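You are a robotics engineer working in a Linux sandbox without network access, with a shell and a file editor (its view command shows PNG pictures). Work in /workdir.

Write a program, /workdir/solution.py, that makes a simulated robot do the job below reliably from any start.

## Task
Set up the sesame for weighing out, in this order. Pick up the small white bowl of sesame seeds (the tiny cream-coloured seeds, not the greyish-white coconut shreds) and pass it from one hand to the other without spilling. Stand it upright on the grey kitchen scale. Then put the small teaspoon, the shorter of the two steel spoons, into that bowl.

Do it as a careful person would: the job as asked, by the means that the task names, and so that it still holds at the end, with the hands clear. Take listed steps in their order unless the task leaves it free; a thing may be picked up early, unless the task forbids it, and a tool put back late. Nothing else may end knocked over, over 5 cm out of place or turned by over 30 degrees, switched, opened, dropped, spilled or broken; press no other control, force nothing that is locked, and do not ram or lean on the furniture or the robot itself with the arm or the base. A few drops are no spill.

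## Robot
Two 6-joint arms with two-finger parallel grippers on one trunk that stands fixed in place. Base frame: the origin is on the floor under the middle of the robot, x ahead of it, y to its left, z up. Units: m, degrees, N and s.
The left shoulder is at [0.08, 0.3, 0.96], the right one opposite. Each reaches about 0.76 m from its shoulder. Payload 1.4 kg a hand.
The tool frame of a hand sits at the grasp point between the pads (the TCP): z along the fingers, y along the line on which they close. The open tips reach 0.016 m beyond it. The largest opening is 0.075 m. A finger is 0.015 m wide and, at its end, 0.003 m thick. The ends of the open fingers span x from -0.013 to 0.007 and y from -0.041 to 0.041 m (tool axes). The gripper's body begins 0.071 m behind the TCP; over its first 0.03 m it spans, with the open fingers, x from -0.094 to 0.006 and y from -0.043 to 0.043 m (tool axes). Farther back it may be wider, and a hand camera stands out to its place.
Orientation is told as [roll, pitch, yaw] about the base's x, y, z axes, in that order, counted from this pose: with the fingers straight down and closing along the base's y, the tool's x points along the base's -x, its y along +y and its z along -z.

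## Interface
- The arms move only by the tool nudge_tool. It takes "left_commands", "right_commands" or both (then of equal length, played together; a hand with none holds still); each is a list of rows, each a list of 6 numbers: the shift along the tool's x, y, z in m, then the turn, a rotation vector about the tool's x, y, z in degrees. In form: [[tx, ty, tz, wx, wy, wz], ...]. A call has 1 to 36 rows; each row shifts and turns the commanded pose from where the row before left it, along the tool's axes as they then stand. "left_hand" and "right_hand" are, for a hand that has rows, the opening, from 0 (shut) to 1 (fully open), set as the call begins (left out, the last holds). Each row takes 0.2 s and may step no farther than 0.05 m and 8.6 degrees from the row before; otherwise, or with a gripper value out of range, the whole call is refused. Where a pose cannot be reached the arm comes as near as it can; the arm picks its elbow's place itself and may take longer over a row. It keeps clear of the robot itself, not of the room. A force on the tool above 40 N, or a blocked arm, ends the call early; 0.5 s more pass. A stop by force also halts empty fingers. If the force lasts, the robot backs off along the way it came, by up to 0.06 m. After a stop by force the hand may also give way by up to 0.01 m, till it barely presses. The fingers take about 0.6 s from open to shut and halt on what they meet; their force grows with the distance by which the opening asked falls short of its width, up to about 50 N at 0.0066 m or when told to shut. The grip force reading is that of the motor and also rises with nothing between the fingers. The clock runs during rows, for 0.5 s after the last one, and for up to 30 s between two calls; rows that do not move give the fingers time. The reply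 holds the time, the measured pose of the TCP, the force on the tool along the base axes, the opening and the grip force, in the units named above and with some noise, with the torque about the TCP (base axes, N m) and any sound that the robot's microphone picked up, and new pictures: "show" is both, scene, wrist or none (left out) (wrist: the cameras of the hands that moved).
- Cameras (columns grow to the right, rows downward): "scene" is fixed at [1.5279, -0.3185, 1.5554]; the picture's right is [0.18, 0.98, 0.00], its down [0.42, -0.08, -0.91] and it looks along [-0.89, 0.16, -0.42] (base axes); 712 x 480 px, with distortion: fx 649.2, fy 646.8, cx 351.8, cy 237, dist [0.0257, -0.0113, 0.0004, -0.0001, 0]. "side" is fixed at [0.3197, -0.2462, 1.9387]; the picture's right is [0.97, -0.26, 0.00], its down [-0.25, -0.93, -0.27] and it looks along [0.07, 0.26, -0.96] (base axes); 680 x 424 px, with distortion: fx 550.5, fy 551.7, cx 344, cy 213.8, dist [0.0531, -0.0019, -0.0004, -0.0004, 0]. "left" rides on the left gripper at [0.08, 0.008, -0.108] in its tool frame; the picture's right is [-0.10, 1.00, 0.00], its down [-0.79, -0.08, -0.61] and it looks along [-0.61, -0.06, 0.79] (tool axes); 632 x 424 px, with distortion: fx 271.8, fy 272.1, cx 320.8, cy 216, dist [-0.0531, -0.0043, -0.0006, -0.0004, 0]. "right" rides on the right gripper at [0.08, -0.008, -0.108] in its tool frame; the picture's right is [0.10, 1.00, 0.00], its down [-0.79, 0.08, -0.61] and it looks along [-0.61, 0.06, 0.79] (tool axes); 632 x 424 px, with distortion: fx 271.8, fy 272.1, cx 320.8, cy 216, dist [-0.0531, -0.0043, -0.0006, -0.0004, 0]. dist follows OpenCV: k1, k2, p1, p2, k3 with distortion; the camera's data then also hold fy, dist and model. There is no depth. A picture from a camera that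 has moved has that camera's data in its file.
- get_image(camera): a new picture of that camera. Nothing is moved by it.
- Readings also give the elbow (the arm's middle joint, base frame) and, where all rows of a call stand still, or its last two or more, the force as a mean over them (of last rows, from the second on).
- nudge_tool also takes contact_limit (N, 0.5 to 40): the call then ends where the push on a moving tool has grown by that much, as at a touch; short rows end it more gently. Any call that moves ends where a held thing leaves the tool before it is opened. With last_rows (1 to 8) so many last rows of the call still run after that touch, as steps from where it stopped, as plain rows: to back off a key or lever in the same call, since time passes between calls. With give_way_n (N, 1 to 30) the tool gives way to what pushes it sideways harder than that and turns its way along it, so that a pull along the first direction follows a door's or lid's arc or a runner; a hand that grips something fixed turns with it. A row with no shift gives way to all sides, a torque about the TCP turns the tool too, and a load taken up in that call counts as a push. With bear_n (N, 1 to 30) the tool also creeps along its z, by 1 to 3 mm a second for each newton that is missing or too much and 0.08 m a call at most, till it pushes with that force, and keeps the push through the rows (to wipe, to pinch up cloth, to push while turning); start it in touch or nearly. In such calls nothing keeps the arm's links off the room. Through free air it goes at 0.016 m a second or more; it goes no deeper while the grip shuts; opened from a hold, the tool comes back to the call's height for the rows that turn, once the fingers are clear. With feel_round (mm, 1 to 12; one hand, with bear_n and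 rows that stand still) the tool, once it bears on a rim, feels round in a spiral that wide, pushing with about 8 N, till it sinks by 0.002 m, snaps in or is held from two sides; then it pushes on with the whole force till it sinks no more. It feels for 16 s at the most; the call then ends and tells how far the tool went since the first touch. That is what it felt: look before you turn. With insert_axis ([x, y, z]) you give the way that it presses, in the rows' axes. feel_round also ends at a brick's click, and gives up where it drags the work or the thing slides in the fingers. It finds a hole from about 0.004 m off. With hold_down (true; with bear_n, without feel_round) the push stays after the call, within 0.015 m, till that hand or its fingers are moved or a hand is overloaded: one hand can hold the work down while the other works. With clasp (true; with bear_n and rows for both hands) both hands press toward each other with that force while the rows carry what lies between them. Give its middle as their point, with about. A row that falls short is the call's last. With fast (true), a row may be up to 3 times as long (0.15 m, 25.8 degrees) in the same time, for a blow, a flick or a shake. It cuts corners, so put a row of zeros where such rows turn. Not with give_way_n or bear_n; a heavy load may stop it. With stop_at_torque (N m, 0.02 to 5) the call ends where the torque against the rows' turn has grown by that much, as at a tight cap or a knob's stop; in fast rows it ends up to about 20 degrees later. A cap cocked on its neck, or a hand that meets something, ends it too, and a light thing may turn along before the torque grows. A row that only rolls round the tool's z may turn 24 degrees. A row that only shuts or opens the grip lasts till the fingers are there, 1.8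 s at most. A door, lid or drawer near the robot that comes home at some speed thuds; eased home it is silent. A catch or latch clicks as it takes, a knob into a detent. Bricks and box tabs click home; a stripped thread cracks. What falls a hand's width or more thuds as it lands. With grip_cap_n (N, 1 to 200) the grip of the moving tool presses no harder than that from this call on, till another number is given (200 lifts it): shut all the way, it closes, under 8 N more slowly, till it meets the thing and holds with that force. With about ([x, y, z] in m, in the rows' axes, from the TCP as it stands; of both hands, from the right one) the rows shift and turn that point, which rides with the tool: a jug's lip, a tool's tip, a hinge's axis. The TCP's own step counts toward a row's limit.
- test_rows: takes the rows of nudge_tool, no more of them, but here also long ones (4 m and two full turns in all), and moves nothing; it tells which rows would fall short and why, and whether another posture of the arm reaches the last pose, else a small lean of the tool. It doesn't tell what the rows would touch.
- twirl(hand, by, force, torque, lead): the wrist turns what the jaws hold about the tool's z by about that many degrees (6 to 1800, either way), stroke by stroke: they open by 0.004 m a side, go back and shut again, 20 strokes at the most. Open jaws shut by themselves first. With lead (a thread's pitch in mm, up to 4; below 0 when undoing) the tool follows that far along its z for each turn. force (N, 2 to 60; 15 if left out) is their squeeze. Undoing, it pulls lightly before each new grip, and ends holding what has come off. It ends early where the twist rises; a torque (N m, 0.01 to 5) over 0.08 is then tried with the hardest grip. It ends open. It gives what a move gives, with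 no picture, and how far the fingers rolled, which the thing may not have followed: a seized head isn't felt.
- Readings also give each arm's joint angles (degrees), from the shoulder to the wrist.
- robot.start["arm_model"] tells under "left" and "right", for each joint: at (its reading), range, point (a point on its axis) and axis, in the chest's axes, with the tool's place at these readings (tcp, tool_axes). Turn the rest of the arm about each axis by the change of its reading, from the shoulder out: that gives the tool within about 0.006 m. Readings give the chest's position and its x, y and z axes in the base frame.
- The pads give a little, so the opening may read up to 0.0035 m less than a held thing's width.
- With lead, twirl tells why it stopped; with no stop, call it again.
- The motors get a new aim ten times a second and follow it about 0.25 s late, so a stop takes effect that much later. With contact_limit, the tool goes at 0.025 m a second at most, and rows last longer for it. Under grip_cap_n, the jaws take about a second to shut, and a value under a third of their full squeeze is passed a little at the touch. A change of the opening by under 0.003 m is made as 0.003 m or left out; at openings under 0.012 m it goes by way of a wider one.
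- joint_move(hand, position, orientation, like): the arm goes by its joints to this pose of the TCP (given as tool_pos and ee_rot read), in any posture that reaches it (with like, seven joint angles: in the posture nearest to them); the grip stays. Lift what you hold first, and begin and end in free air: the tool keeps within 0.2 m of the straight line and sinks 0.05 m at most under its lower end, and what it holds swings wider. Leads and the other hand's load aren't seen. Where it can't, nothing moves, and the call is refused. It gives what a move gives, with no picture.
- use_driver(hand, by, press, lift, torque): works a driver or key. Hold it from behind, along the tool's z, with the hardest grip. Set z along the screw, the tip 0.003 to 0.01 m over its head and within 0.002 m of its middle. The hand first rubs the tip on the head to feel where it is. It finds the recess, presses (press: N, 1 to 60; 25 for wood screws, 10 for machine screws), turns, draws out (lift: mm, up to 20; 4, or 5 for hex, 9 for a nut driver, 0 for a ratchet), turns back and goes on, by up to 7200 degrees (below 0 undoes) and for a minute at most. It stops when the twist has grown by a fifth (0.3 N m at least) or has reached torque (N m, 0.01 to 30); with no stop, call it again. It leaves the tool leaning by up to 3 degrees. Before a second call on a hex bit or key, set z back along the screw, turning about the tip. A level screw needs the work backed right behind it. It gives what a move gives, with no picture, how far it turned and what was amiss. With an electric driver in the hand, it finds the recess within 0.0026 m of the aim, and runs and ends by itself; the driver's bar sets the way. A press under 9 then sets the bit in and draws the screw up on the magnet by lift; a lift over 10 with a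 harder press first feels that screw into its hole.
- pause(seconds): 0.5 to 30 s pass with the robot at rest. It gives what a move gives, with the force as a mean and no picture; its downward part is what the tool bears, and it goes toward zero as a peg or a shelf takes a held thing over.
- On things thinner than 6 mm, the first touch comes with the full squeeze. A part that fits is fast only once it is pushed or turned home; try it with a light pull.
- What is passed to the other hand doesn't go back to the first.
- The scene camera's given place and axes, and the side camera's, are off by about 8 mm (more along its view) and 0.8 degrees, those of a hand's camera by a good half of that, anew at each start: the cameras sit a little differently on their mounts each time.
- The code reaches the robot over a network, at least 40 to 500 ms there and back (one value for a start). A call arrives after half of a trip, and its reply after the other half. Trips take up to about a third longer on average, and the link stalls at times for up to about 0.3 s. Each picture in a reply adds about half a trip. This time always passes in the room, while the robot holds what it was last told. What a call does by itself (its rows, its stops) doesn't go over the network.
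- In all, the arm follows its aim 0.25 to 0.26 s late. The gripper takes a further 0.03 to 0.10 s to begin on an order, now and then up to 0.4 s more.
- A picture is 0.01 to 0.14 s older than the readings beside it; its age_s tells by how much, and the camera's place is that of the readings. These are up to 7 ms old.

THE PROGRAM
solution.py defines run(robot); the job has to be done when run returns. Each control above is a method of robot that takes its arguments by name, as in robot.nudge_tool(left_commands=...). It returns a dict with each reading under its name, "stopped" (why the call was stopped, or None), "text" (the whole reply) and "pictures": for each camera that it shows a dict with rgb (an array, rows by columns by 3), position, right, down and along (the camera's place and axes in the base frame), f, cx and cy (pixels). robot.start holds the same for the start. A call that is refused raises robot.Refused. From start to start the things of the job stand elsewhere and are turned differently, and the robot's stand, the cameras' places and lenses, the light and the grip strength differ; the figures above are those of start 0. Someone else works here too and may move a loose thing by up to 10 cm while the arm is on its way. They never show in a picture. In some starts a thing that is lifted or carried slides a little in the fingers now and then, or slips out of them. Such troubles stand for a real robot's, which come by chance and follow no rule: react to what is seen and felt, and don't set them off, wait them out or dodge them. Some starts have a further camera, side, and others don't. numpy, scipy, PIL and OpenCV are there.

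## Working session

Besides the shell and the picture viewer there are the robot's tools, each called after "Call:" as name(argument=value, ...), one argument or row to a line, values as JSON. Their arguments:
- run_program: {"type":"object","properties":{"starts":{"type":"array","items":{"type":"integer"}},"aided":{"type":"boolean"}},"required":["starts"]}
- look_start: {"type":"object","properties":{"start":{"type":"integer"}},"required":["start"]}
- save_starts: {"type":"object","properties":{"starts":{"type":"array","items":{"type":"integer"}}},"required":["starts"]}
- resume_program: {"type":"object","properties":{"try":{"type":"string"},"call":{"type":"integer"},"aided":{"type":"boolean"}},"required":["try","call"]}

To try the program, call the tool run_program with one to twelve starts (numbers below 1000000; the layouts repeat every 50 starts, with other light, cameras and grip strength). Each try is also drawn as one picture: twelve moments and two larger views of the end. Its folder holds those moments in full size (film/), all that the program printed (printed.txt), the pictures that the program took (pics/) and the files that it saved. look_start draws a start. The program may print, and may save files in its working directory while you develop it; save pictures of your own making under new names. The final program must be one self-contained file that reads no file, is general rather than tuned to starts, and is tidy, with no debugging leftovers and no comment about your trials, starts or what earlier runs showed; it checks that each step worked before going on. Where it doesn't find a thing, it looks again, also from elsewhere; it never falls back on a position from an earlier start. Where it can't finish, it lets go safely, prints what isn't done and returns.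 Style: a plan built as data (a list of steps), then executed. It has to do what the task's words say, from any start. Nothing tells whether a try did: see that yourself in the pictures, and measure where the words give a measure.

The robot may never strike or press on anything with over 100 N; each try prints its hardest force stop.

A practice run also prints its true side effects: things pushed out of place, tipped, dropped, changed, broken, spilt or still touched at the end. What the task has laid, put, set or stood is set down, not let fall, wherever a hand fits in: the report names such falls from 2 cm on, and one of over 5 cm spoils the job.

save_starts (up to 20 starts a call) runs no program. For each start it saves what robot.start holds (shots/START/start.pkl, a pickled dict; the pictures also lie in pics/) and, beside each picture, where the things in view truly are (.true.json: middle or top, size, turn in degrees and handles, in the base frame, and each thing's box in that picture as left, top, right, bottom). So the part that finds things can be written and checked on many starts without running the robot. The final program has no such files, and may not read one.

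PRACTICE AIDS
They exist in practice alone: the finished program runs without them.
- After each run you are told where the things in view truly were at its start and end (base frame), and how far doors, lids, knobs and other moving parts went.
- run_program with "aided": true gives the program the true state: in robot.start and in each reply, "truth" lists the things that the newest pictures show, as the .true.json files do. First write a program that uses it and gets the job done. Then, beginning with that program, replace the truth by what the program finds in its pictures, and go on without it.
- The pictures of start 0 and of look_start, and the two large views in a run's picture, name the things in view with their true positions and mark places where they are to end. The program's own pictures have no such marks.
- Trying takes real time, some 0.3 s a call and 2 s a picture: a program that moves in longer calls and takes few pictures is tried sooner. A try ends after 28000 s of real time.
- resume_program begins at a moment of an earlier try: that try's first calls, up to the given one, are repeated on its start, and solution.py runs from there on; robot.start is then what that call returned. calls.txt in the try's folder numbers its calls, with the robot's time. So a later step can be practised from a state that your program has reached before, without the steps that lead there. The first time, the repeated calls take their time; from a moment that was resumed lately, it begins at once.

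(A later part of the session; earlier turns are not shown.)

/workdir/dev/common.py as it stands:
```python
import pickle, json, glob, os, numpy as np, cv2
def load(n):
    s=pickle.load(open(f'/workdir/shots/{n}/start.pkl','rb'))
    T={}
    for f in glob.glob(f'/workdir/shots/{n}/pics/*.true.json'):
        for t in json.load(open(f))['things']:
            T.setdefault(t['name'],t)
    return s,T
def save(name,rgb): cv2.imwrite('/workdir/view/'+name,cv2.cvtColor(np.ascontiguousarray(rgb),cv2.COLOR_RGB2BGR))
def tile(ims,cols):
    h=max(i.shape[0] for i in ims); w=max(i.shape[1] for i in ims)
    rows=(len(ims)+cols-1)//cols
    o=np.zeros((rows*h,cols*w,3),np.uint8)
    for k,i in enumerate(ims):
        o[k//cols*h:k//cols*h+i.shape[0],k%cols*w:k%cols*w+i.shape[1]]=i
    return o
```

View /workdir/view/a.png

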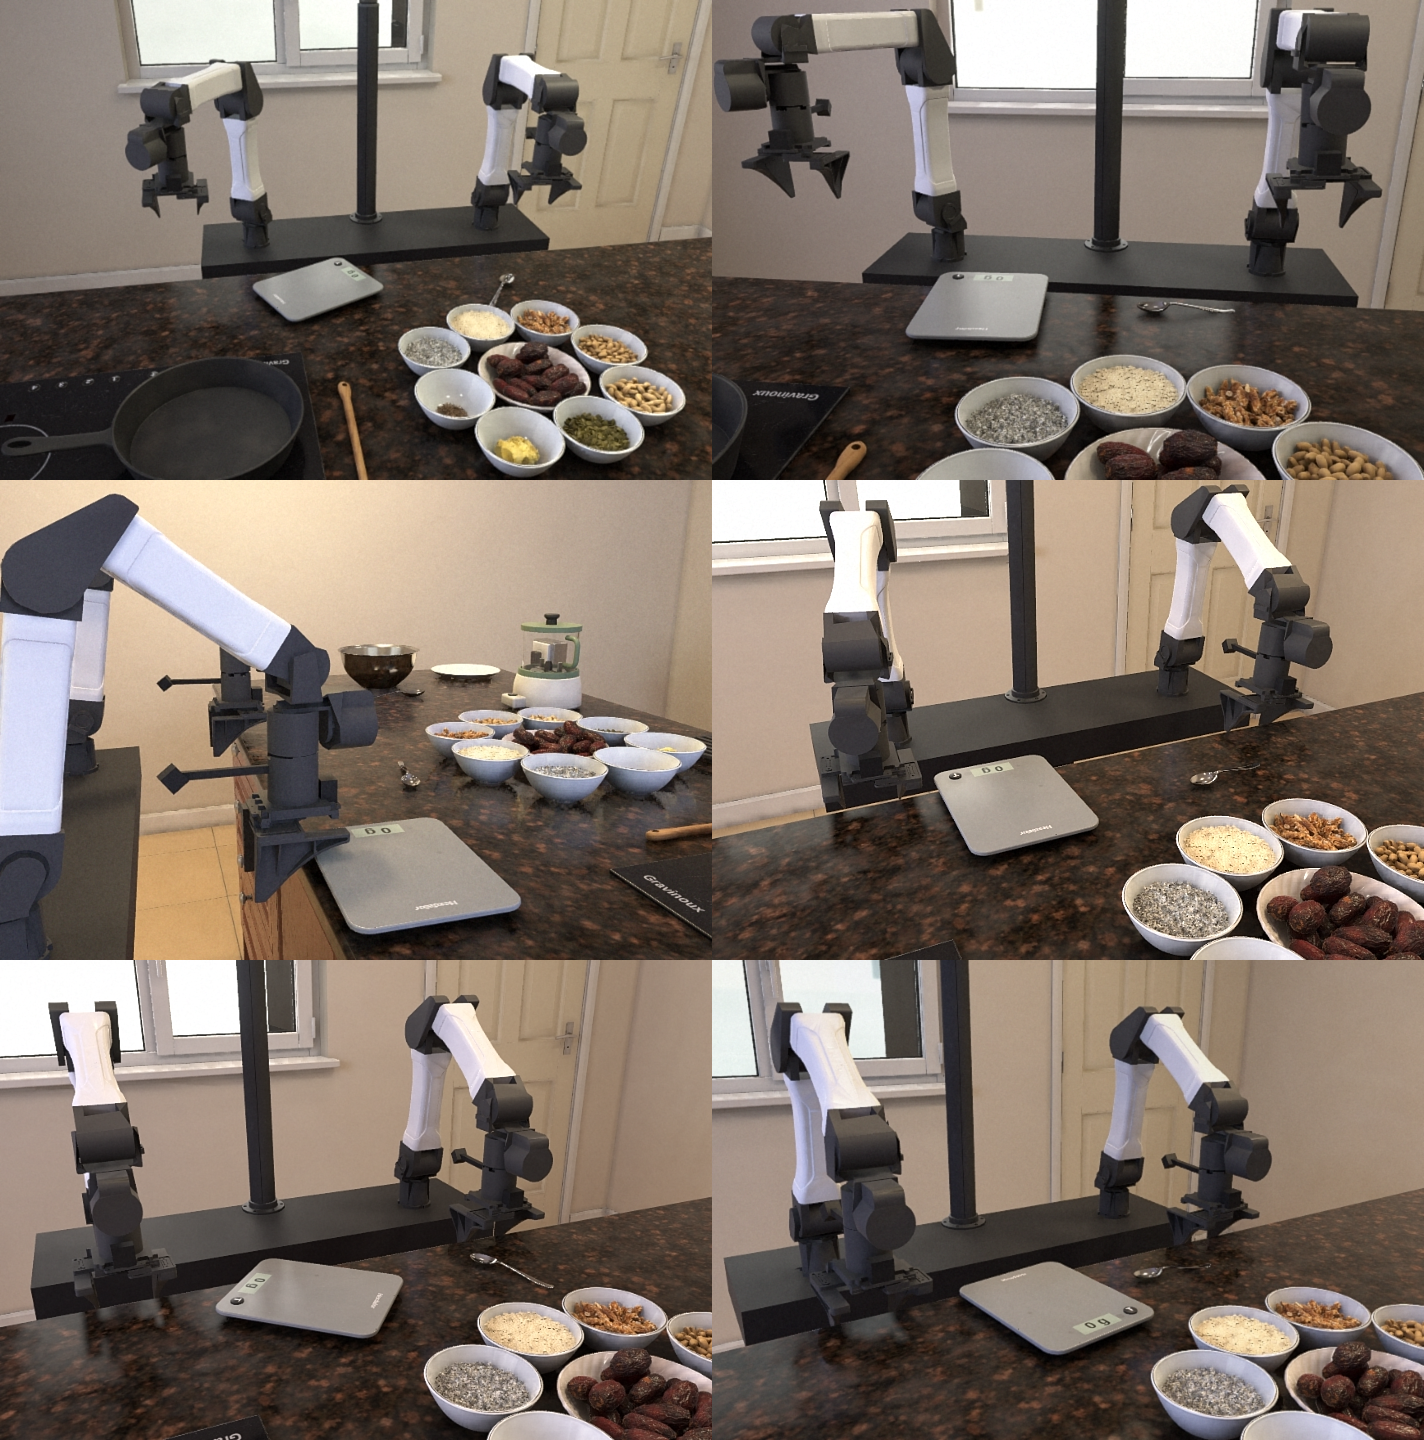

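```bash
cd /workdir/dev; python3 -c "
from common import *
ims=[]
for n in range(8):
    s,T=load(n); ims.append(s['pictures']['side']['rgb'])
save('a.png',tile(ims,2))
for n in range(40):
    s,T=load(n); p=s['pictures']['side']; print(n,np.round(p['position'],2),np.round(p['along'],2),p['rgb'].shape,p['f'],'|',s['pictures']['scene']['f'],np.round(s['pictures']['scene']['along'],2),s['left_tool_pos'],s['right_tool_pos'])
"
```

```text
0 [ 0.32 -0.25  1.94] [ 0.07  0.26 -0.96] (424, 680, 3) 550.5 | 649.2 [-0.89  0.16 -0.42] [0.3059, 0.3004, 1.0336] [0.238, -0.461, 1.0341]
1 [0.14 0.07 1.9 ] [ 0.21 -0.18 -0.96] (424, 680, 3) 460.6 | 649.2 [-0.94 -0.12 -0.32] [0.3067, 0.3026, 1.0331] [0.2363, -0.4626, 1.0343]
2 [0.23 0.08 1.93] [ 0.2  -0.17 -0.96] (424, 680, 3) 456.8 | 636.4 [ 0.28  0.93 -0.24] [0.3063, 0.3009, 0.8857] [0.301, -0.2454, 0.8846]
3 [0.4  0.16 1.92] [ 0.04 -0.22 -0.97] (424, 680, 3) 560.1 | 649.2 [-0.84  0.38 -0.39] [0.306, 0.3001, 0.8853] [0.2946, -0.3765, 0.8846]
4 [0.68 0.05 1.89] [-0.24 -0.01 -0.97] (424, 680, 3) 498.7 | 649.2 [-0.87  0.35 -0.34] [0.3055, 0.3004, 0.8845] [0.303, -0.2982, 0.8849]
5 [0.38 0.12 1.9 ] [ 0.06 -0.13 -0.99] (424, 680, 3) 560.1 | 649.2 [-0.81  0.51 -0.28] [0.3065, 0.3001, 0.8852] [0.3064, -0.2982, 0.8843]
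6 [ 0.6 -0.1  1.9] [-0.17  0.09 -0.98] (424, 680, 3) 534.9 | 649.2 [-0.86  0.3  -0.42] [0.3077, 0.3014, 0.8863] [0.3068, -0.3006, 0.8846]
7 [ 0.29 -0.02  1.9 ] [ 0.25  0.04 -0.97] (424, 680, 3) 515.4 | 649.2 [-0.92  0.31 -0.25] [0.3061, 0.3024, 0.8856] [0.3072, -0.2996, 0.8845]
8 [ 0.11 -0.01  1.9 ] [ 0.35 -0.12 -0.93] (424, 680, 3) 560.1 | 649.2 [-0.95 -0.09 -0.29] [0.3057, 0.2994, 1.0329] [0.2365, -0.4626, 1.0341]
9 [0.2  0.02 1.88] [ 0.31 -0.05 -0.95] (424, 680, 3) 560.1 | 646.9 [-0.87  0.29 -0.4 ] [0.3073, 0.3022, 0.8848] [0.3056, -0.3025, 0.8845]
10 [ 0.38 -0.24  1.9 ] [ 0.09  0.25 -0.96] (424, 680, 3) 560.1 | 649.2 [-0.87 -0.35 -0.36] [0.305, 0.3003, 0.8845] [0.3054, -0.2979, 0.8841]
11 [0.38 0.07 1.91] [ 0.05 -0.12 -0.99] (424, 680, 3) 557.0 | 649.2 [-0.82 -0.5  -0.27] [0.3059, 0.2999, 0.8843] [0.3053, -0.2972, 0.8842]
12 [ 0.07 -0.1   1.86] [ 0.39  0.14 -0.91] (424, 680, 3) 450.0 | 649.2 [-0.91 -0.29 -0.31] [0.2991, 0.2464, 1.0339] [0.2367, -0.4632, 1.0349]
13 [0.52 0.01 1.91] [-0.09 -0.   -1.  ] (424, 680, 3) 445.1 | 649.2 [-0.78 -0.45 -0.43] [0.3097, 0.3017, 0.8864] [0.303, -0.2996, 0.8843]
14 [0.45 0.1  1.93] [-0.13 -0.09 -0.99] (424, 680, 3) 444.3 | 649.2 [-0.42  0.88 -0.21] [0.3065, 0.2981, 1.0329] [0.2374, -0.4622, 1.0343]
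15 [ 0.2  -0.    2.24] [ 0.24  0.01 -0.97] (424, 680, 3) 560.1 | 649.2 [-0.91  0.17 -0.38] [0.3058, 0.3002, 0.8845] [0.3063, -0.298, 0.8843]
16 [0.53 0.05 1.91] [-0.12 -0.05 -0.99] (424, 680, 3) 479.6 | 649.2 [-0.89  0.02 -0.46] [0.3071, 0.3005, 0.8852] [0.3063, -0.3021, 0.8844]
17 [ 0.32 -0.13  1.92] [ 0.21  0.03 -0.98] (424, 680, 3) 493.7 | 649.2 [-0.85 -0.33 -0.41] [0.3067, 0.3023, 0.887] [0.3099, -0.3007, 0.8869]
18 [ 0.63 -0.06  1.9 ] [-0.2  -0.02 -0.98] (424, 680, 3) 476.2 | 649.2 [-0.9  -0.18 -0.4 ] [0.3068, 0.2987, 0.8847] [0.3046, -0.2982, 0.8843]
19 [0.25 0.02 1.9 ] [ 0.17 -0.09 -0.98] (424, 680, 3) 429.4 | 630.6 [-0.89  0.37 -0.26] [0.3021, 0.3001, 0.8889] [0.303, -0.298, 0.8841]
20 [ 0.52 -0.05  1.97] [-0.1   0.01 -1.  ] (424, 680, 3) 560.1 | 649.2 [-0.89  0.02 -0.46] [0.3058, 0.2996, 1.0333] [0.2381, -0.4613, 1.0336]
21 [0.2  0.06 1.88] [ 0.32 -0.12 -0.94] (424, 680, 3) 467.3 | 649.2 [-0.84 -0.38 -0.4 ] [0.307, 0.3017, 0.8847] [0.3073, -0.3007, 0.8846]
22 [ 0.33 -0.27  1.9 ] [ 0.16  0.24 -0.96] (424, 680, 3) 505.5 | 649.2 [-0.9   0.2  -0.39] [0.306, 0.2991, 0.8849] [0.3067, -0.2998, 0.8848]
23 [0.08 0.15 2.23] [ 0.19 -0.13 -0.97] (424, 680, 3) 560.1 | 649.2 [-0.88  0.02 -0.48] [0.3063, 0.3028, 1.0332] [0.2364, -0.4631, 1.0347]
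24 [0.59 0.11 1.9 ] [-0.2  -0.16 -0.97] (424, 680, 3) 560.1 | 633.8 [-0.39  0.87 -0.3 ] [0.307, 0.2998, 0.8849] [0.3034, -0.3028, 0.8845]
25 [ 0.43 -0.09  1.91] [-0.01  0.12 -0.99] (424, 680, 3) 560.1 | 649.2 [-0.78  0.6  -0.19] [0.3085, 0.2989, 0.8867] [0.3071, -0.2998, 0.8844]
26 [0.2  0.06 1.87] [ 0.32 -0.12 -0.94] (424, 680, 3) 490.1 | 649.2 [-0.66  0.64 -0.4 ] [0.3091, 0.3007, 0.886] [0.3055, -0.298, 0.8843]
27 [0.52 0.09 1.92] [-0.13 -0.16 -0.98] (424, 680, 3) 560.1 | 649.2 [-0.79  0.54 -0.28] [0.3063, 0.3004, 0.8855] [0.3078, -0.2983, 0.8848]
28 [ 0.7  -0.14  1.87] [-0.31  0.12 -0.94] (424, 680, 3) 466.8 | 649.2 [-0.88 -0.26 -0.4 ] [0.3062, 0.3001, 0.8847] [0.3078, -0.3022, 0.8847]
29 [ 0.64 -0.17  1.89] [-0.21  0.18 -0.96] (424, 680, 3) 482.8 | 649.2 [-0.85  0.31 -0.43] [0.307, 0.2985, 0.8846] [0.3042, -0.3028, 0.8842]
30 [ 0.24 -0.21  2.29] [ 0.11  0.17 -0.98] (424, 680, 3) 560.1 | 649.2 [-0.95  0.03 -0.31] [0.3069, 0.3001, 1.0334] [0.2368, -0.4623, 1.0344]
31 [0.41 0.33 1.85] [ 0.07 -0.33 -0.94] (424, 680, 3) 560.1 | 649.2 [-0.89  0.25 -0.38] [0.307, 0.3001, 0.8852] [0.308, -0.2978, 0.8847]
32 [ 0.51 -0.35  1.9 ] [-0.06  0.3  -0.95] (424, 680, 3) 532.4 | 649.2 [-0.96  0.09 -0.27] [0.3055, 0.3016, 0.8848] [0.2924, -0.3782, 0.8846]
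33 [0.2  0.05 1.92] [ 0.14 -0.13 -0.98] (424, 680, 3) 456.9 | 649.2 [-0.55  0.79 -0.25] [0.306, 0.3016, 1.0334] [0.2366, -0.4625, 1.0345]
34 [0.18 0.17 1.85] [ 0.33 -0.18 -0.93] (424, 680, 3) 476.9 | 649.2 [-0.32  0.89 -0.34] [0.3049, 0.2984, 0.8872] [0.3059, -0.2997, 0.8842]
35 [0.77 0.05 1.9 ] [-0.34 -0.13 -0.93] (424, 680, 3) 516.1 | 649.2 [-0.91  0.25 -0.33] [0.3067, 0.3004, 0.8848] [0.2992, -0.2459, 0.8845]
36 [0.13 0.06 1.85] [ 0.34 -0.1  -0.93] (424, 680, 3) 402.0 | 649.2 [-0.89 -0.12 -0.44] [0.3057, 0.3003, 0.8846] [0.3026, -0.3024, 0.8844]
37 [0.11 0.03 1.89] [ 0.28 -0.16 -0.95] (424, 680, 3) 501.8 | 649.2 [-0.89 -0.08 -0.45] [0.3053, 0.3001, 1.0331] [0.2366, -0.4635, 1.0344]
38 [ 0.55 -0.25  1.87] [-0.16  0.22 -0.96] (424, 680, 3) 476.1 | 649.2 [-0.87 -0.3  -0.39] [0.3024, 0.3011, 0.8899] [0.2994, -0.2433, 0.8842]
39 [0.17 0.03 1.87] [ 0.38 -0.07 -0.92] (424, 680, 3) 510.7 | 649.2 [-0.84 -0.4  -0.37] [0.3063, 0.2981, 0.8854] [0.3063, -0.2978, 0.8849]
```

View /workdir/view/a.png

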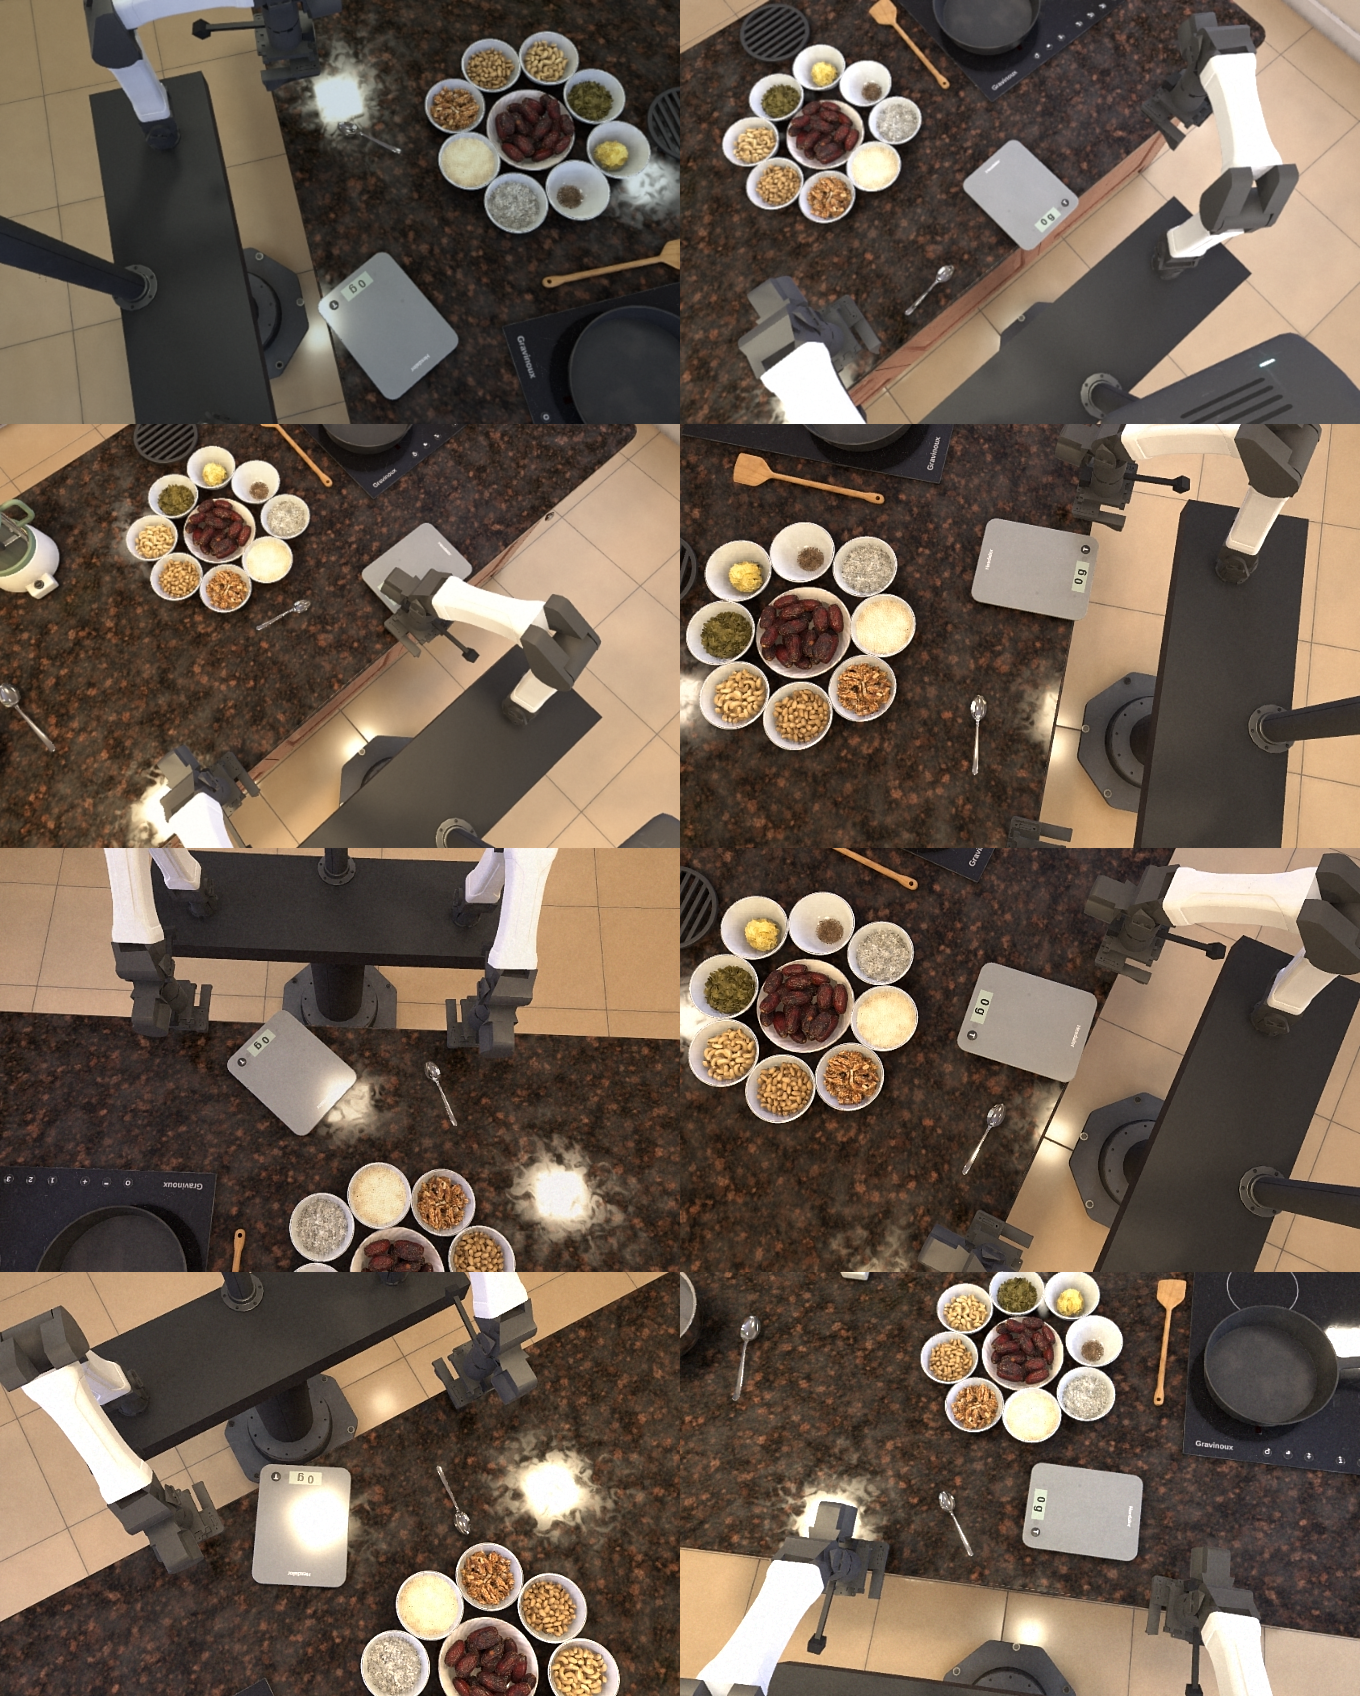

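```bash
cd /workdir/dev; python3 -c "
from common import *
ims=[]
s,T=load(2); r=s['pictures']['scene']['rgb']
ims.append(cv2.resize(r[210:340,420:620],None,fx=3.5,fy=3.5,interpolation=cv2.INTER_CUBIC))
ims.append(cv2.resize(r[220:430,140:400],None,fx=2.2,fy=2.2,interpolation=cv2.INTER_CUBIC))
s,T=load(1); r=s['pictures']['scene']['rgb']
ims.append(cv2.resize(r[340:470,320:520],None,fx=3.5,fy=3.5,interpolation=cv2.INTER_CUBIC))
ims.append(cv2.resize(r[100:250,530:712],None,fx=3,fy=3,interpolation=cv2.INTER_CUBIC))
ims.append(s['pictures']['left']['rgb'])
s,T=load(3)
ims.append(s['pictures']['right']['rgb'])
save('a.png',tile(ims,2))
"
```

```text
(no output)
```

View /workdir/view/a.png

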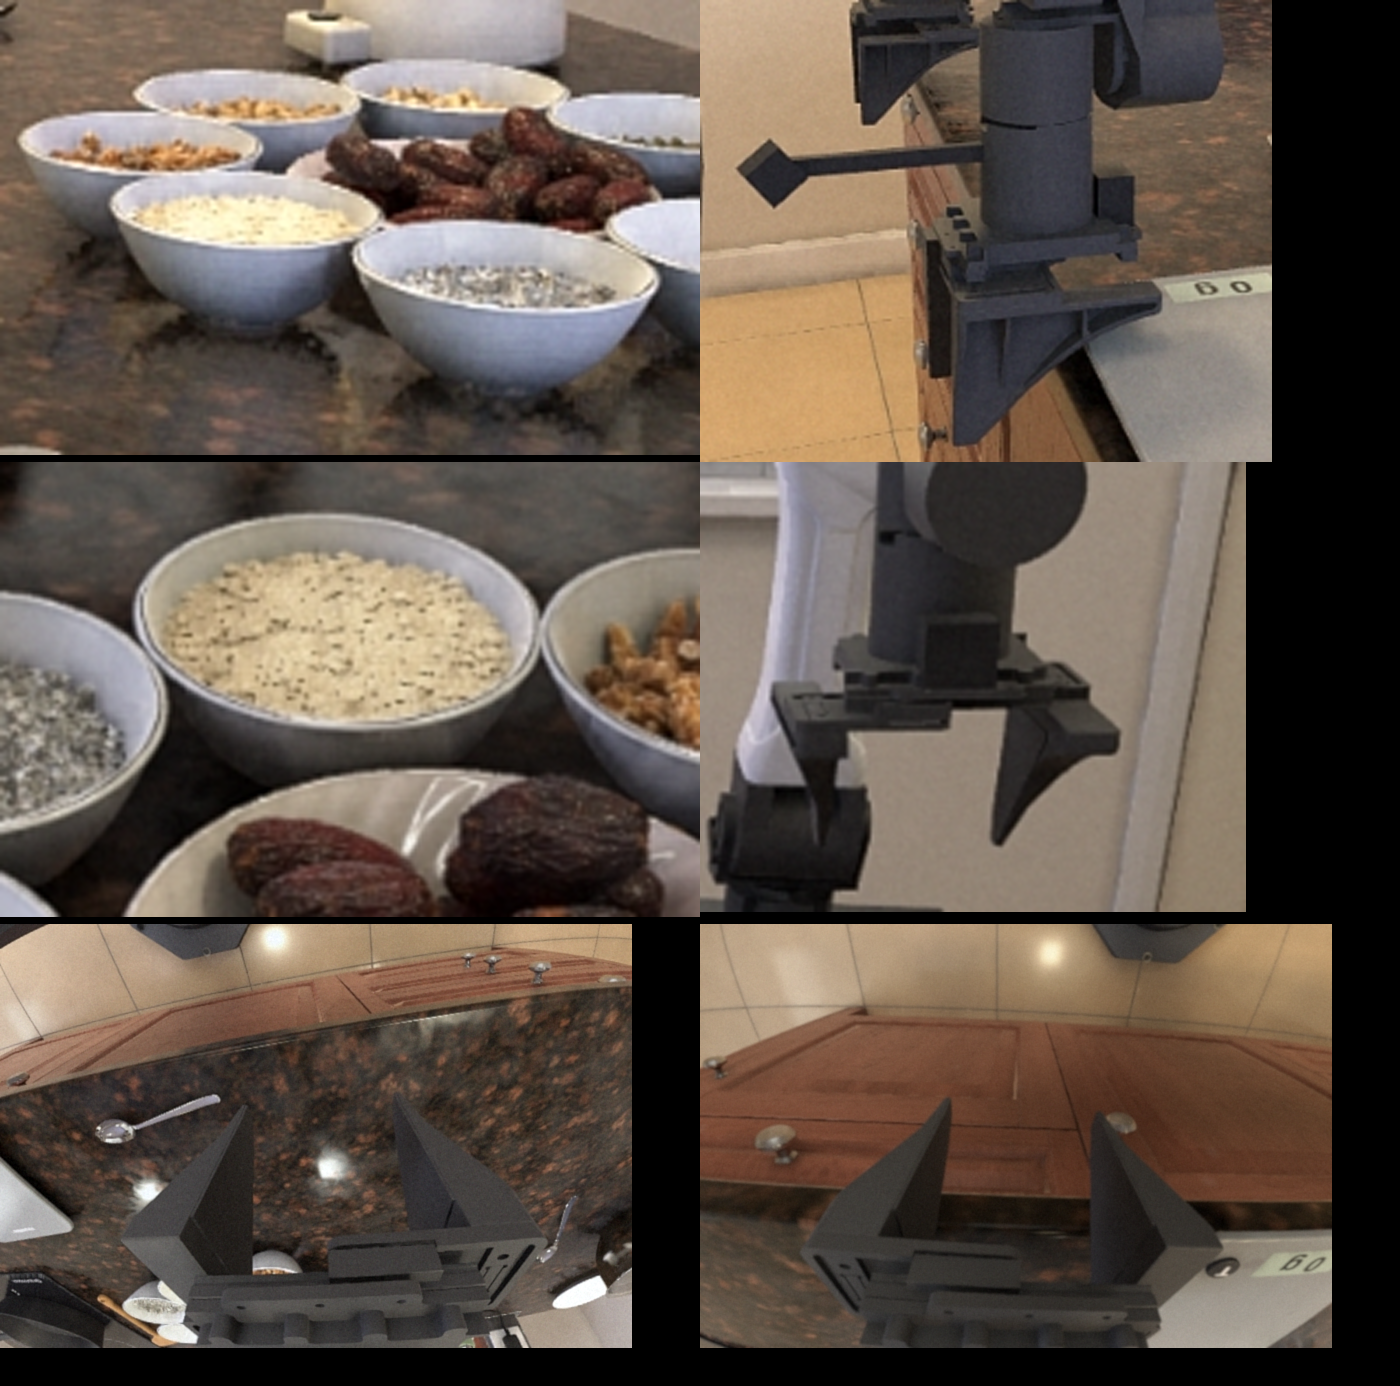

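```bash
cd /workdir/dev; cat > kin.py <<'EOF'
import numpy as np, cv2, pickle
from scipy.spatial.transform import Rotation as Rot
DOWN=np.diag([-1.,1.,-1.])
def rotv(v): return Rot.from_rotvec(v).as_matrix()
def logr(R): return Rot.from_matrix(R).as_rotvec()
def pose(R,p):
    T=np.eye(4); T[:3,:3]=R; T[:3,3]=p; return T
def inv(T): return pose(T[:3,:3].T,-T[:3,:3].T@T[:3,3])
def unit(v): v=np.asarray(v,float); return v/np.linalg.norm(v)
def read_pose(r,h): return pose(Rot.from_euler('xyz',r[h+'_ee_rot'],degrees=True).as_matrix()@DOWN,r[h+'_tool_pos'])
J=[0,1,3,4,5,6]
class Kin:
    def __init__(s,start,h):
        m=start['arm_model'][h]; c=np.array(start['chest position'])
        s.q0=np.radians(np.array(m['at'])[J]); s.lim=np.radians(np.array(m['range'])[J])
        s.pt=np.array(m['point'])[J]+c; s.ax=np.array([unit(a) for a in np.array(m['axis'])[J]])
        U,_,V=np.linalg.svd(np.array(m['tool_axes']).T)
        s.T0=pose(U@V,np.array(m['tcp'])+c)
    def fk(s,q,full=False):
        T=np.eye(4); P=[];A=[]
        for p,a,d in zip(s.pt,s.ax,q-s.q0):
            P.append(T[:3,:3]@p+T[:3,3]);A.append(T[:3,:3]@a)
            R=cv2.Rodrigues(a*d)[0]; T=T@pose(R,p-R@p)
        T=T@s.T0
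        return (T,np.array(P),np.array(A)) if full else T
    def ik(s,G,q,it=40):
        q=q.copy()
        for _ in range(it):
            T,P,A=s.fk(q,True)
            e=np.r_[G[:3,3]-T[:3,3],.2*cv2.Rodrigues(G[:3,:3]@T[:3,:3].T)[0].ravel()]
            if np.linalg.norm(e)<1e-4: break
            Jm=np.vstack([np.cross(A,T[:3,3]-P).T,.2*A.T])
            dq=Jm.T@np.linalg.solve(Jm@Jm.T+1e-4*np.eye(6),e)
            q=np.clip(q+dq*min(1,.4/np.abs(dq).max()),s.lim[:,0],s.lim[:,1])
        return q,np.linalg.norm(e)
def rim_grasp(c,phi,alpha,beta,flip,depth=.008,R=.056):
    """c rim centre; flip=+1: tool y outward"""
    phi,alpha,beta=np.radians([phi,alpha,beta])
    er=np.array([np.cos(phi),np.sin(phi),0]);ez=np.array([0,0,1.])
    d=-np.sin(alpha)*er-np.cos(alpha)*ez; n=np.cos(alpha)*er-np.sin(alpha)*ez
    y=flip*n; x0=np.cross(y,d)
    z=np.cos(beta)*d-np.sin(beta)*x0
    return pose(np.c_[np.cross(y,z),y,z],np.array(c)+R*er+depth*d)
EOF
cat > t1.py <<'EOF'
from common import *; from kin import *
s,T=load(0)
K={h:Kin(s,h) for h in('left','right')}
print(np.linalg.norm(np.diff(K['left'].pt,axis=0),axis=1))
for c in [(.687,.014),(.687,-.036),(.687,-.086),(.637,.064),(.59,-.05)]:
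  for h,flip in(('left',-1),('right',1),('left',1),('right',-1)):
    print(c,h,flip)
    for beta in (0,20,30,40,50,60):
        o=[]
        for phi in range(130,271,10):
            G=rim_grasp([*c,.949],phi,27,beta,flip)
            best=None
            for j6 in(0,):
                q,e=K[h].ik(G,np.radians([(25 if h=='left' else 25),60,60,40,90,j6]),80)
            o.append('%4d'%np.degrees(q[2]) if e<1e-3 else '   .')
        if any(x!='   .' for x in o): print('  b%2d'%beta,''.join(o))
print('     ',''.join('%4d'%p for p in range(130,271,10)))
EOF
python3 t1.py
```

```text
[0.04552812 0.26399339 0.25221031 0.08389547 0.05296017]
(0.687, 0.014) left -1
  b40    .   .   .   .   .  29  36  34  17   .   .   .   .   .   .
  b50    .   .   .   .   .  42  52  55  53  46  29   .   .   .   .
  b60    .   .   .   .   .  49  61  67  68  65  58  46   .   .   .
(0.687, 0.014) right 1
  b40    .   .   .   .  13   .   .   .   .   .   .   .   .   .   .
  b50    .  31  43  47  45  34   .   .   .   .   .   .   .   .   .
  b60   48  57  61  61  56  44   .   .   .   .   .   .   .   .   .
(0.687, 0.014) left 1
  b40   31   .   .   .   .   .   .   .   .   .   .   .   .   .   .
  b50   44   .   .   .   .   .   .   .   .   .   .   .   .   .   .
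  b60   51   .   .   .   .   .   .   .   .   .   .   .   .   .   .
(0.687, 0.014) right -1
  b40    .   .   .   .   .   .   .   .   .   .   .  13   .   .   .
  b50    .   .   .   .   .   .   .   .   .   .  26  43  47  45  37
  b60    .   .   .   .   .   .   .   .   .   .  37  54  60  62  59
(0.687, -0.036) left -1
  b50    .   .   .   .   .  21  37  38  32   .   .   .   .   .   .
  b60    .   .   .   .   .  39  51  56  55  50  37   .   .   .   .
(0.687, -0.036) right 1
  b30    .   .   .   .   .  13   .   .   .   .   .   .   .   .   .
  b40    .   .  36  43  44  38   .   .   .   .   .   .   .   .   .
  b50   42  53  59  60  56  47   .   .   .   .   .   .   .   .   .
  b60   64  70  72  70  64  52   .   .   .   .   .   .   .   .   .
(0.687, -0.036) left 1
(0.687, -0.036) right -1
  b30    .   .   .   .   .   .   .   .   .   .  13   .   .   .   .
  b40    .   .   .   .   .   .   .   .   .  29  42  45  41  30   .
  b50    .   .   .   .   .   .   .   .   .  35  52  59  60  57  49
  b60    .   .   .   .   .   .   .   .   .  38  59  68  71  71  68
(0.687, -0.086) left -1
  b60    .   .   .   .   .   .  33  38  34   .   .   .   .   .   .
(0.687, -0.086) right 1
  b 0    .   .   .   .   .   .   .   .  23  22   .   .   .   .   .
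  b20    .   .   .   .   .  22  22   .   .   .   .   .   .   .   .
  b30    .   .  13  37  41  40  30   .   .   .   .   .   .   .   .
  b40   25  45  53  56  55  48  30   .   .   .   .   .   .   .   .
  b50   58  65  68  68  63  52  24   .   .   .   .   .   .   .   .
  b60   75  78  79  76  69  55   .   .   .   .   .   .   .   .   .
(0.687, -0.086) left 1
(0.687, -0.086) right -1
  b 0    .   .   .   .   .  24  21   .   .   .   .   .   .   .   .
  b20    .   .   .   .   .   .   .   .  24  19   .   .   .   .   .
  b30    .   .   .   .   .   .   .   .  33  41  41  34   .   .   .
  b40    .   .   .   .   .   .   .   .  36  50  55  56  52  42   .
  b50    .   .   .   .   .   .   .   .  35  56  65  68  68  64  56
  b60    .   .   .   .   .   .   .   .  29  59  71  77  79  78  73
(0.637, 0.064) left -1
  b 0   55  58  57  52  41   .   .   .   .   .   .   .   .   .   .
  b20    .  32  48  55  58  56  51  40   .   .   .   .   .   .   .
  b30    .   .  37  53  61  65  64  61  53  39   .   .   .   .   .
  b40    .   .   .  49  63  71  74  74  71  64  54  34   .   .   .
  b50    .   .   .  40  63  75  81  84  83  80  74  64  49   .   .
  b60    .   .   .   .  61  78  87  92  93  92  88  81  71  57  30
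(0.637, 0.064) right 1
  b40    .   .   .  35  42  42  35   .   .   .   .   .   .   .   .
  b50    .  41  53  58  59  55  44   .   .   .   .   .   .   .   .
  b60   54  64  69  71  69  63  50   .   .   .   .   .   .   .   .
(0.637, 0.064) left 1
  b 0    .  31  47  55  58  57   .   .   .   .   .   .   .   .   .
  b20   54  57  57  53  43   .   .   .   .   .   .   .   .   .   .
  b30   65  64  58  48  19   .   .   .   .   .   .   .   .   .   .
  b40   73  68  58  38   .   .   .   .   .   .   .   .   .   .   .
  b50   79  71  55   .   .   .   .   .   .   .   .   .   .   .   .
  b60   84  72  48   .   .   .   .   .   .   .   .   .   .   .   .
(0.637, 0.064) right -1
  b40    .   .   .   .   .   .   .   .   .   .  27  40  43  39  25
  b50    .   .   .   .   .   .   .   .   .   .  35  51  58  59  56
  b60    .   .   .   .   .   .   .   .   .   .  38  58  67  71  70
(0.59, -0.05) left -1
  b 0   51  49  43  25   .   .   .   .   .   .   .   .   .   .   .
  b20   13  40  48  51  49  41  21   .   .   .   .   .   .   .   .
  b30    .  26  47  56  59  58  54  44  13   .   .   .   .   .   .
  b40    .   .  43  58  66  69  69  65  57  44   .   .   .   .   .
  b50    .   .  33  59  71  77  80  79  75  68  57  37   .   .   .
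  b60    .   .   .  58  75  84  88  89  87  83  75  64  47   .   .
(0.59, -0.05) right 1
  b 0    .   .   .   .  22  49  61  69  73  75  73   .   .   .   .
  b20    .  17  48  60  68  73  74  74  70  62   .   .   .   .   .
  b30   43  59  69  75  79  80  78  74  65  51   .   .   .   .   .
  b40   69  78  84  87  88  86  81  72  57   .   .   .   .   .   .
  b50   86  92  95  97  95  91  82  68  44   .   .   .   .   .   .
  b60   98 103 104 104 101  94  82  61   .   .   .   .   .   .   .
(0.59, -0.05) left 1
  b 0    .  39  48  51  50   .   .   .   .   .   .   .   .   .   .
  b20   51  50  44  28   .   .   .   .   .   .   .   .   .   .   .
  b30   57  51  36   .   .   .   .   .   .   .   .   .   .   .   .
  b40   62  49   .   .   .   .   .   .   .   .   .   .   .   .   .
  b50   64  44   .   .   .   .   .   .   .   .   .   .   .   .   .
  b60   64  33   .   .   .   .   .   .   .   .   .   .   .   .   .
(0.59, -0.05) right -1
  b 0    .   .   .   .   .  73  75  73  69  61  50  25   .   .   .
  b20    .   .   .   .   .   .  62  69  73  74  73  68  61  49  22
  b30    .   .   .   .   .   .  50  64  73  78  80  79  76  69  60
  b40    .   .   .   .   .   .   .  56  71  81  86  88  87  84  78
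  b50    .   .   .   .   .   .   .   .  67  82  90  95  97  95  92
  b60    .   .   .   .   .   .   .   .  59  81  93 100 104 105 103
       130 140 150 160 170 180 190 200 210 220 230 240 250 260 270
```

```bash
cd /workdir/dev; cat > harness.py <<'EOF'
LOG=[]
def dump():
    pickle.dump(LOG,open('log.pkl','wb'))
class Bot:
    def __init__(s,robot):
        s.robot=robot; s.r=robot.start
        s.K={h:Kin(robot.start,h) for h in('left','right')} if 'arm_model' in robot.start else None
        s.cmd={h:read_pose(s.r,h) for h in('left','right')}
        LOG.append(dict(tag='start',r=s.r))
    def q(s,h): return np.radians(np.array(s.r[h+'_joint angles'])[J])
    def T(s,h): return read_pose(s.r,h)
    def line(s,A,B,v=.15,w=35,n=None):
        d=B[:3,3]-A[:3,3]; rv=logr(A[:3,:3].T@B[:3,:3])
        if n is None: n=int(np.ceil(max(np.linalg.norm(d)/(v*.2),np.degrees(np.linalg.norm(rv))/(w*.2*.7),1)))
        out=[]
        for k in range(1,n+1):
            u=k/n; u=.5-.5*np.cos(np.pi*u)
            out.append(pose(A[:3,:3]@rotv(rv*u),A[:3,3]+d*u))
        return out
    def play(s,paths,tag='',grip=None,**kw):
        n=max(len(p) for p in paths.values())
        for i in range(0,n,36):
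            a={}
            for h,p in paths.items():
                p=p+[p[-1]]*(n-len(p)); rows=[]
                for G in p[i:i+36]:
                    D=inv(s.cmd[h])@G; rows.append([*map(float,D[:3,3]),*map(float,np.degrees(logr(D[:3,:3])))]); s.cmd[h]=G
                a[h+'_commands']=rows
                if grip and h in grip: a[h+'_hand']=grip[h]
            k=dict(kw)
            if i+36<n: k.pop('show',None)
            s.r=s.robot.nudge_tool(**a,**k)
        LOG.append(dict(tag=tag,r=s.r,cmd={h:s.cmd[h].copy() for h in s.cmd}))
        for h in paths:
            T=s.T(h)
            print(tag,h,'t',s.r['time_s'],'pos',np.round(T[:3,3],4),'err mm',np.round(1000*(T[:3,3]-s.cmd[h][:3,3]),1),'deg',np.round(np.degrees(logr(T[:3,:3]@s.cmd[h][:3,:3].T)),1),'F',s.r[h+'_contact_force'],'o',s.r[h+'_opening'],s.r[h+'_gripper_force'],s.r['stopped'])
        return s.r
    def go(s,goals,tag='',v=.15,w=35,n=None,**kw):
        return s.play({h:s.line(s.cmd[h],G,v,w,n) for h,G in goals.items()},tag,**kw)
    def pic(s,cam,tag=''):
        r=s.robot.get_image(camera=cam); LOG.append(dict(tag=tag,r=r,cmd={h:s.cmd[h].copy() for h in s.cmd})); return r
def ypr(p,yaw=0,tilt=0,roll=0):
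    return pose(Rot.from_euler('ZYZ',[yaw,-tilt,roll],degrees=True).as_matrix()@DOWN,p)
def shift(T,d):
    T=T.copy(); T[:3,3]+=d; return T
def truth(r,name):
    t=r['truth']; t=t['things'] if isinstance(t,dict) else t
    for x in t:
        if x['name']==name: return x
EOF
cat > e1.py <<'EOF'
def run(robot):
    b=Bot(robot)
    print(type(robot.start['truth']), str(robot.start['truth'])[:300])
    try:
        b.go({h:shift(b.cmd[h],[0,0,1.05-b.cmd[h][2,3]]) for h in b.cmd},'up')
        for i in range(3): b.go({h:b.cmd[h] for h in b.cmd},'still')
        home={'left':ypr([.33,.33,1.08]),'right':ypr([.33,-.33,1.08])}
        b.go(home,'home',show='both')
        print(b.r['text'])
        rng=np.random.default_rng(1)
        for h,sg in(('left',1),('right',-1)):
            q=b.q(h); k=0
            while k<14:
                p=[rng.uniform(.38,.62),sg*rng.uniform(-.05,.25),rng.uniform(1.02,1.15)]
                G=ypr(p,-sg*rng.uniform(0,60),rng.uniform(0,45),rng.uniform(-70,70))
                ok=True; qq=q
                for X in b.line(b.cmd[h],G):
                    qq,e=b.K[h].ik(X,qq); ok&=e<1e-3 and np.all(qq>b.K[h].lim[:,0]+.05) and np.all(qq<b.K[h].lim[:,1]-.05)
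                if not ok: continue
                q=qq;k+=1
                b.go({h:G},'cal',show='wrist')
            b.go({h:home[h]},'home',show='wrist')
        r=b.pic('side'); print(r.keys()); print(r['text'])
    finally: dump()
EOF
cat > mk.sh <<'EOF'
#!/bin/bash
cd /workdir/dev; cat kin.py harness.py "$@" > ../solution.py
EOF
chmod +x mk.sh; ./mk.sh e1.py
```

```text
(no output)
```

Call:
run_program(
  starts=[5],
  aided=true,
)

```text
start 5: the simulator could not run this start; take another
```

Call:
run_program(
  starts=[6],
  aided=true,
)

```text
start 6: the simulator could not run this start; take another
```

```bash
cd /workdir; ls -lat . | head -20; find . -newer solution.py -not -path './shots/*' | head -20; python3 -c "import ast;ast.parse(open('solution.py').read());print('parses')"; uptime
```

```text
total 40
drwxr-xr-x  4 agent agent 4096 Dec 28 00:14 runs
drwxr-xr-x  8 agent agent 4096 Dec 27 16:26 .
-rw-r--r--  1 agent agent 5686 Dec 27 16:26 solution.py
drwxr-xr-x  2 agent agent 4096 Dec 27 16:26 dev
drwxr-xr-x  2 agent agent 4096 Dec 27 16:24 view
drwxr-xr-x 42 agent agent 4096 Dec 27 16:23 shots
drwxr-xr-x  2 agent agent 4096 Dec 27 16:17 pics
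drwxr-xr-x 22 root  root  4096 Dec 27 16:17 ..
drwxr-xr-x  3 agent agent 4096 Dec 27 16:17 start0
.
./runs
./runs/003_start5
./runs/003_start5/.link
./runs/003_start5/.link/call1
./runs/003_start5/.link/end
./runs/003_start5/.link/up
./runs/003_start5/.link/call2
./runs/003_start5/.link/pid
./runs/003_start5/.link/call4
./runs/003_start5/.link/call5
./runs/003_start5/.link/call3
./runs/003_start5/solution.py
./runs/003_start5/printed.txt
./runs/003_start5/pics
./runs/004_start6
./runs/004_start6/.link
./runs/004_start6/.link/call1
./runs/004_start6/.link/end
./runs/004_start6/.link/up
parses
 08:01:28 up 15:43,  0 users,  load average: 0.78, 0.97, 0.98
```

```bash
cd /workdir; ls runs/* runs/*/pics; cat runs/004_start6/printed.txt | cut -c1-260 | head -50; ps -eo pid,user,pcpu,etime,cmd --sort=-pcpu | head -5
```

```text
runs/003_start5:
pics
printed.txt
solution.py

runs/003_start5/pics:
000_left.json
000_left.png
000_right.json
000_right.png
000_scene.json
000_scene.png
000_side.json
000_side.png
005_left.json
005_left.png
005_right.json
005_right.png
005_scene.json
005_scene.png

runs/004_start6:
pics
printed.txt
solution.py

runs/004_start6/pics:
000_left.json
000_left.png
000_right.json
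000_right.png
000_scene.json
000_scene.png
000_side.json
000_side.png
005_left.json
005_left.png
005_right.json
005_right.png
005_scene.json
005_scene.png
<class 'list'> [{'name': 'sesame bowl', 'centre': [0.687, 0.014, 0.925], 'size': [0.115, 0.114, 0.049], 'yaw': -90.0, 'tilt': 0, 'foot_top_z': [0.9, 0.949]}, {'name': 'kitchen scale', 'centre': [0.455, -0.115, 0.909], 'size': [0.17, 0.22, 0.018], 'yaw': -121.0
up left t 1.9 pos [0.3154 0.3012 1.0358] err mm [  7.7  -0.2 -14.2] deg [-0.1 -2.1  0.1] F [-1.3, 0.0, -1.7] o 0.075 0.1 None
up right t 1.9 pos [ 0.3057 -0.3001  1.034 ] err mm [ -1.1   0.5 -16. ] deg [ 0.  -0.2  0.1] F [-2.1, -1.0, -1.6] o 0.075 0.0 None
still left t 2.9 pos [0.3155 0.3012 1.0358] err mm [  7.8  -0.2 -14.2] deg [-0.1 -2.1  0.1] F [-1.9, -0.6, -1.8] o 0.075 0.1 None
still right t 2.9 pos [ 0.3057 -0.3     1.0341] err mm [ -1.1   0.6 -15.9] deg [ 0.  -0.2  0.1] F [-0.7, 0.2, -2.5] o 0.075 0.0 None
still left t 3.9 pos [0.3155 0.3012 1.0358] err mm [  7.8  -0.2 -14.2] deg [-0.1 -2.1  0.1] F [-2.0, 1.0, -1.4] o 0.075 0.0 None
still right t 3.9 pos [ 0.3058 -0.3     1.0341] err mm [ -1.    0.6 -15.9] deg [ 0.  -0.2  0.1] F [-1.2, -0.2, -1.9] o 0.075 0.0 None
still left t 4.9 pos [0.3155 0.3012 1.0358] err mm [  7.8  -0.2 -14.2] deg [-0.1 -2.1  0.1] F [-3.1, -0.1, -2.2] o 0.075 0.1 None
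still right t 4.9 pos [ 0.3058 -0.3     1.0341] err mm [ -1.    0.6 -15.9] deg [ 0.  -0.2  0.1] F [-2.0, 0.5, -1.7] o 0.075 0.2 None
home left t 5.9 pos [0.3167 0.3022 1.0354] err mm [-13.3 -27.8 -44.6] deg [ 0.3 -2.9  0.6] F [0.0, -0.3, -1.1] o 0.075 0.0 None
home right t 5.9 pos [ 0.3064 -0.301   1.0353] err mm [-23.6  29.  -44.7] deg [-0.4 -0.7  0.4] F [-3.8, 0.4, -2.8] o 0.075 0.0 None
time_s: 5.9
left_tool_pos: [0.3167, 0.3022, 1.0354]
left_ee_rot: [0.3, -2.9, 0.6]
left_contact_force: [0.0, -0.3, -1.1]
left_moment: [0.0, -0.18, 0.02]
left_opening: 0.075
left_gripper_force: 0.0
left_joint angles: [-0.3, 4.8, 0.0, 86.4, 85.9, 90.3, 0.2]
left_elbow: [0.102, 0.2999, 1.2232]
left hand out of reach, approached as far as the arm can: row 1 (row 1: joint 4 at its end (1 is at the shoulder); short by 0.021 m and 1.0 degrees)
right_tool_pos: [0.3064, -0.301, 1.0353]
right_ee_rot: [-0.4, -0.7, 0.4]
right_contact_force: [-3.8, 0.4, -2.8]
right_moment: [0.0, -0.08, -0.03]
right_opening: 0.075
right_gripper_force: 0.0
right_joint angles: [0.1, 4.5, 0.0, 87.1, 87.6, 90.4, -0.3]
right_elbow: [0.1011, -0.3, 1.223]
right hand out of reach, approached as far as the arm can: row 1 (row 1: joint 4 at its end (1 is at the shoulder); short by 0.022 m and 0.0 degrees)
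left joints allow a turn about the tool's z of: [120.0, -120.0]
right joints allow a turn about the tool's z of: [120.0, -120.0]
chest position: [-0.0001, -0.0, 0.96]
chest axes: [[1.0, 0.0, 0.0], [0.0, 1.0, 0.0], [0.0, 0.0, 1.0]]
solution.py:34: RuntimeWarning: divide by zero encountered in scalar divide
  q=np.clip(q+dq*min(1,.4/np.abs(dq).max()),s.lim[:,0],s.lim[:,1])
  PID USER     %CPU     ELAPSED CMD
    1 root      0.1    15:43:55 /process_api --firecracker-init --addr 0.0.0.0:2024 --max-ws-buffer-size 32768 --block-local-connections --log-vsock-port 5002 --control-vsock-port 5001 --listen-vsock-port 2024 --tcp-readiness-only --auth-required
 1444 root      0.0       00:19 [kdamond.0]
   41 root      0.0    15:43:55 [kcompactd0]
```

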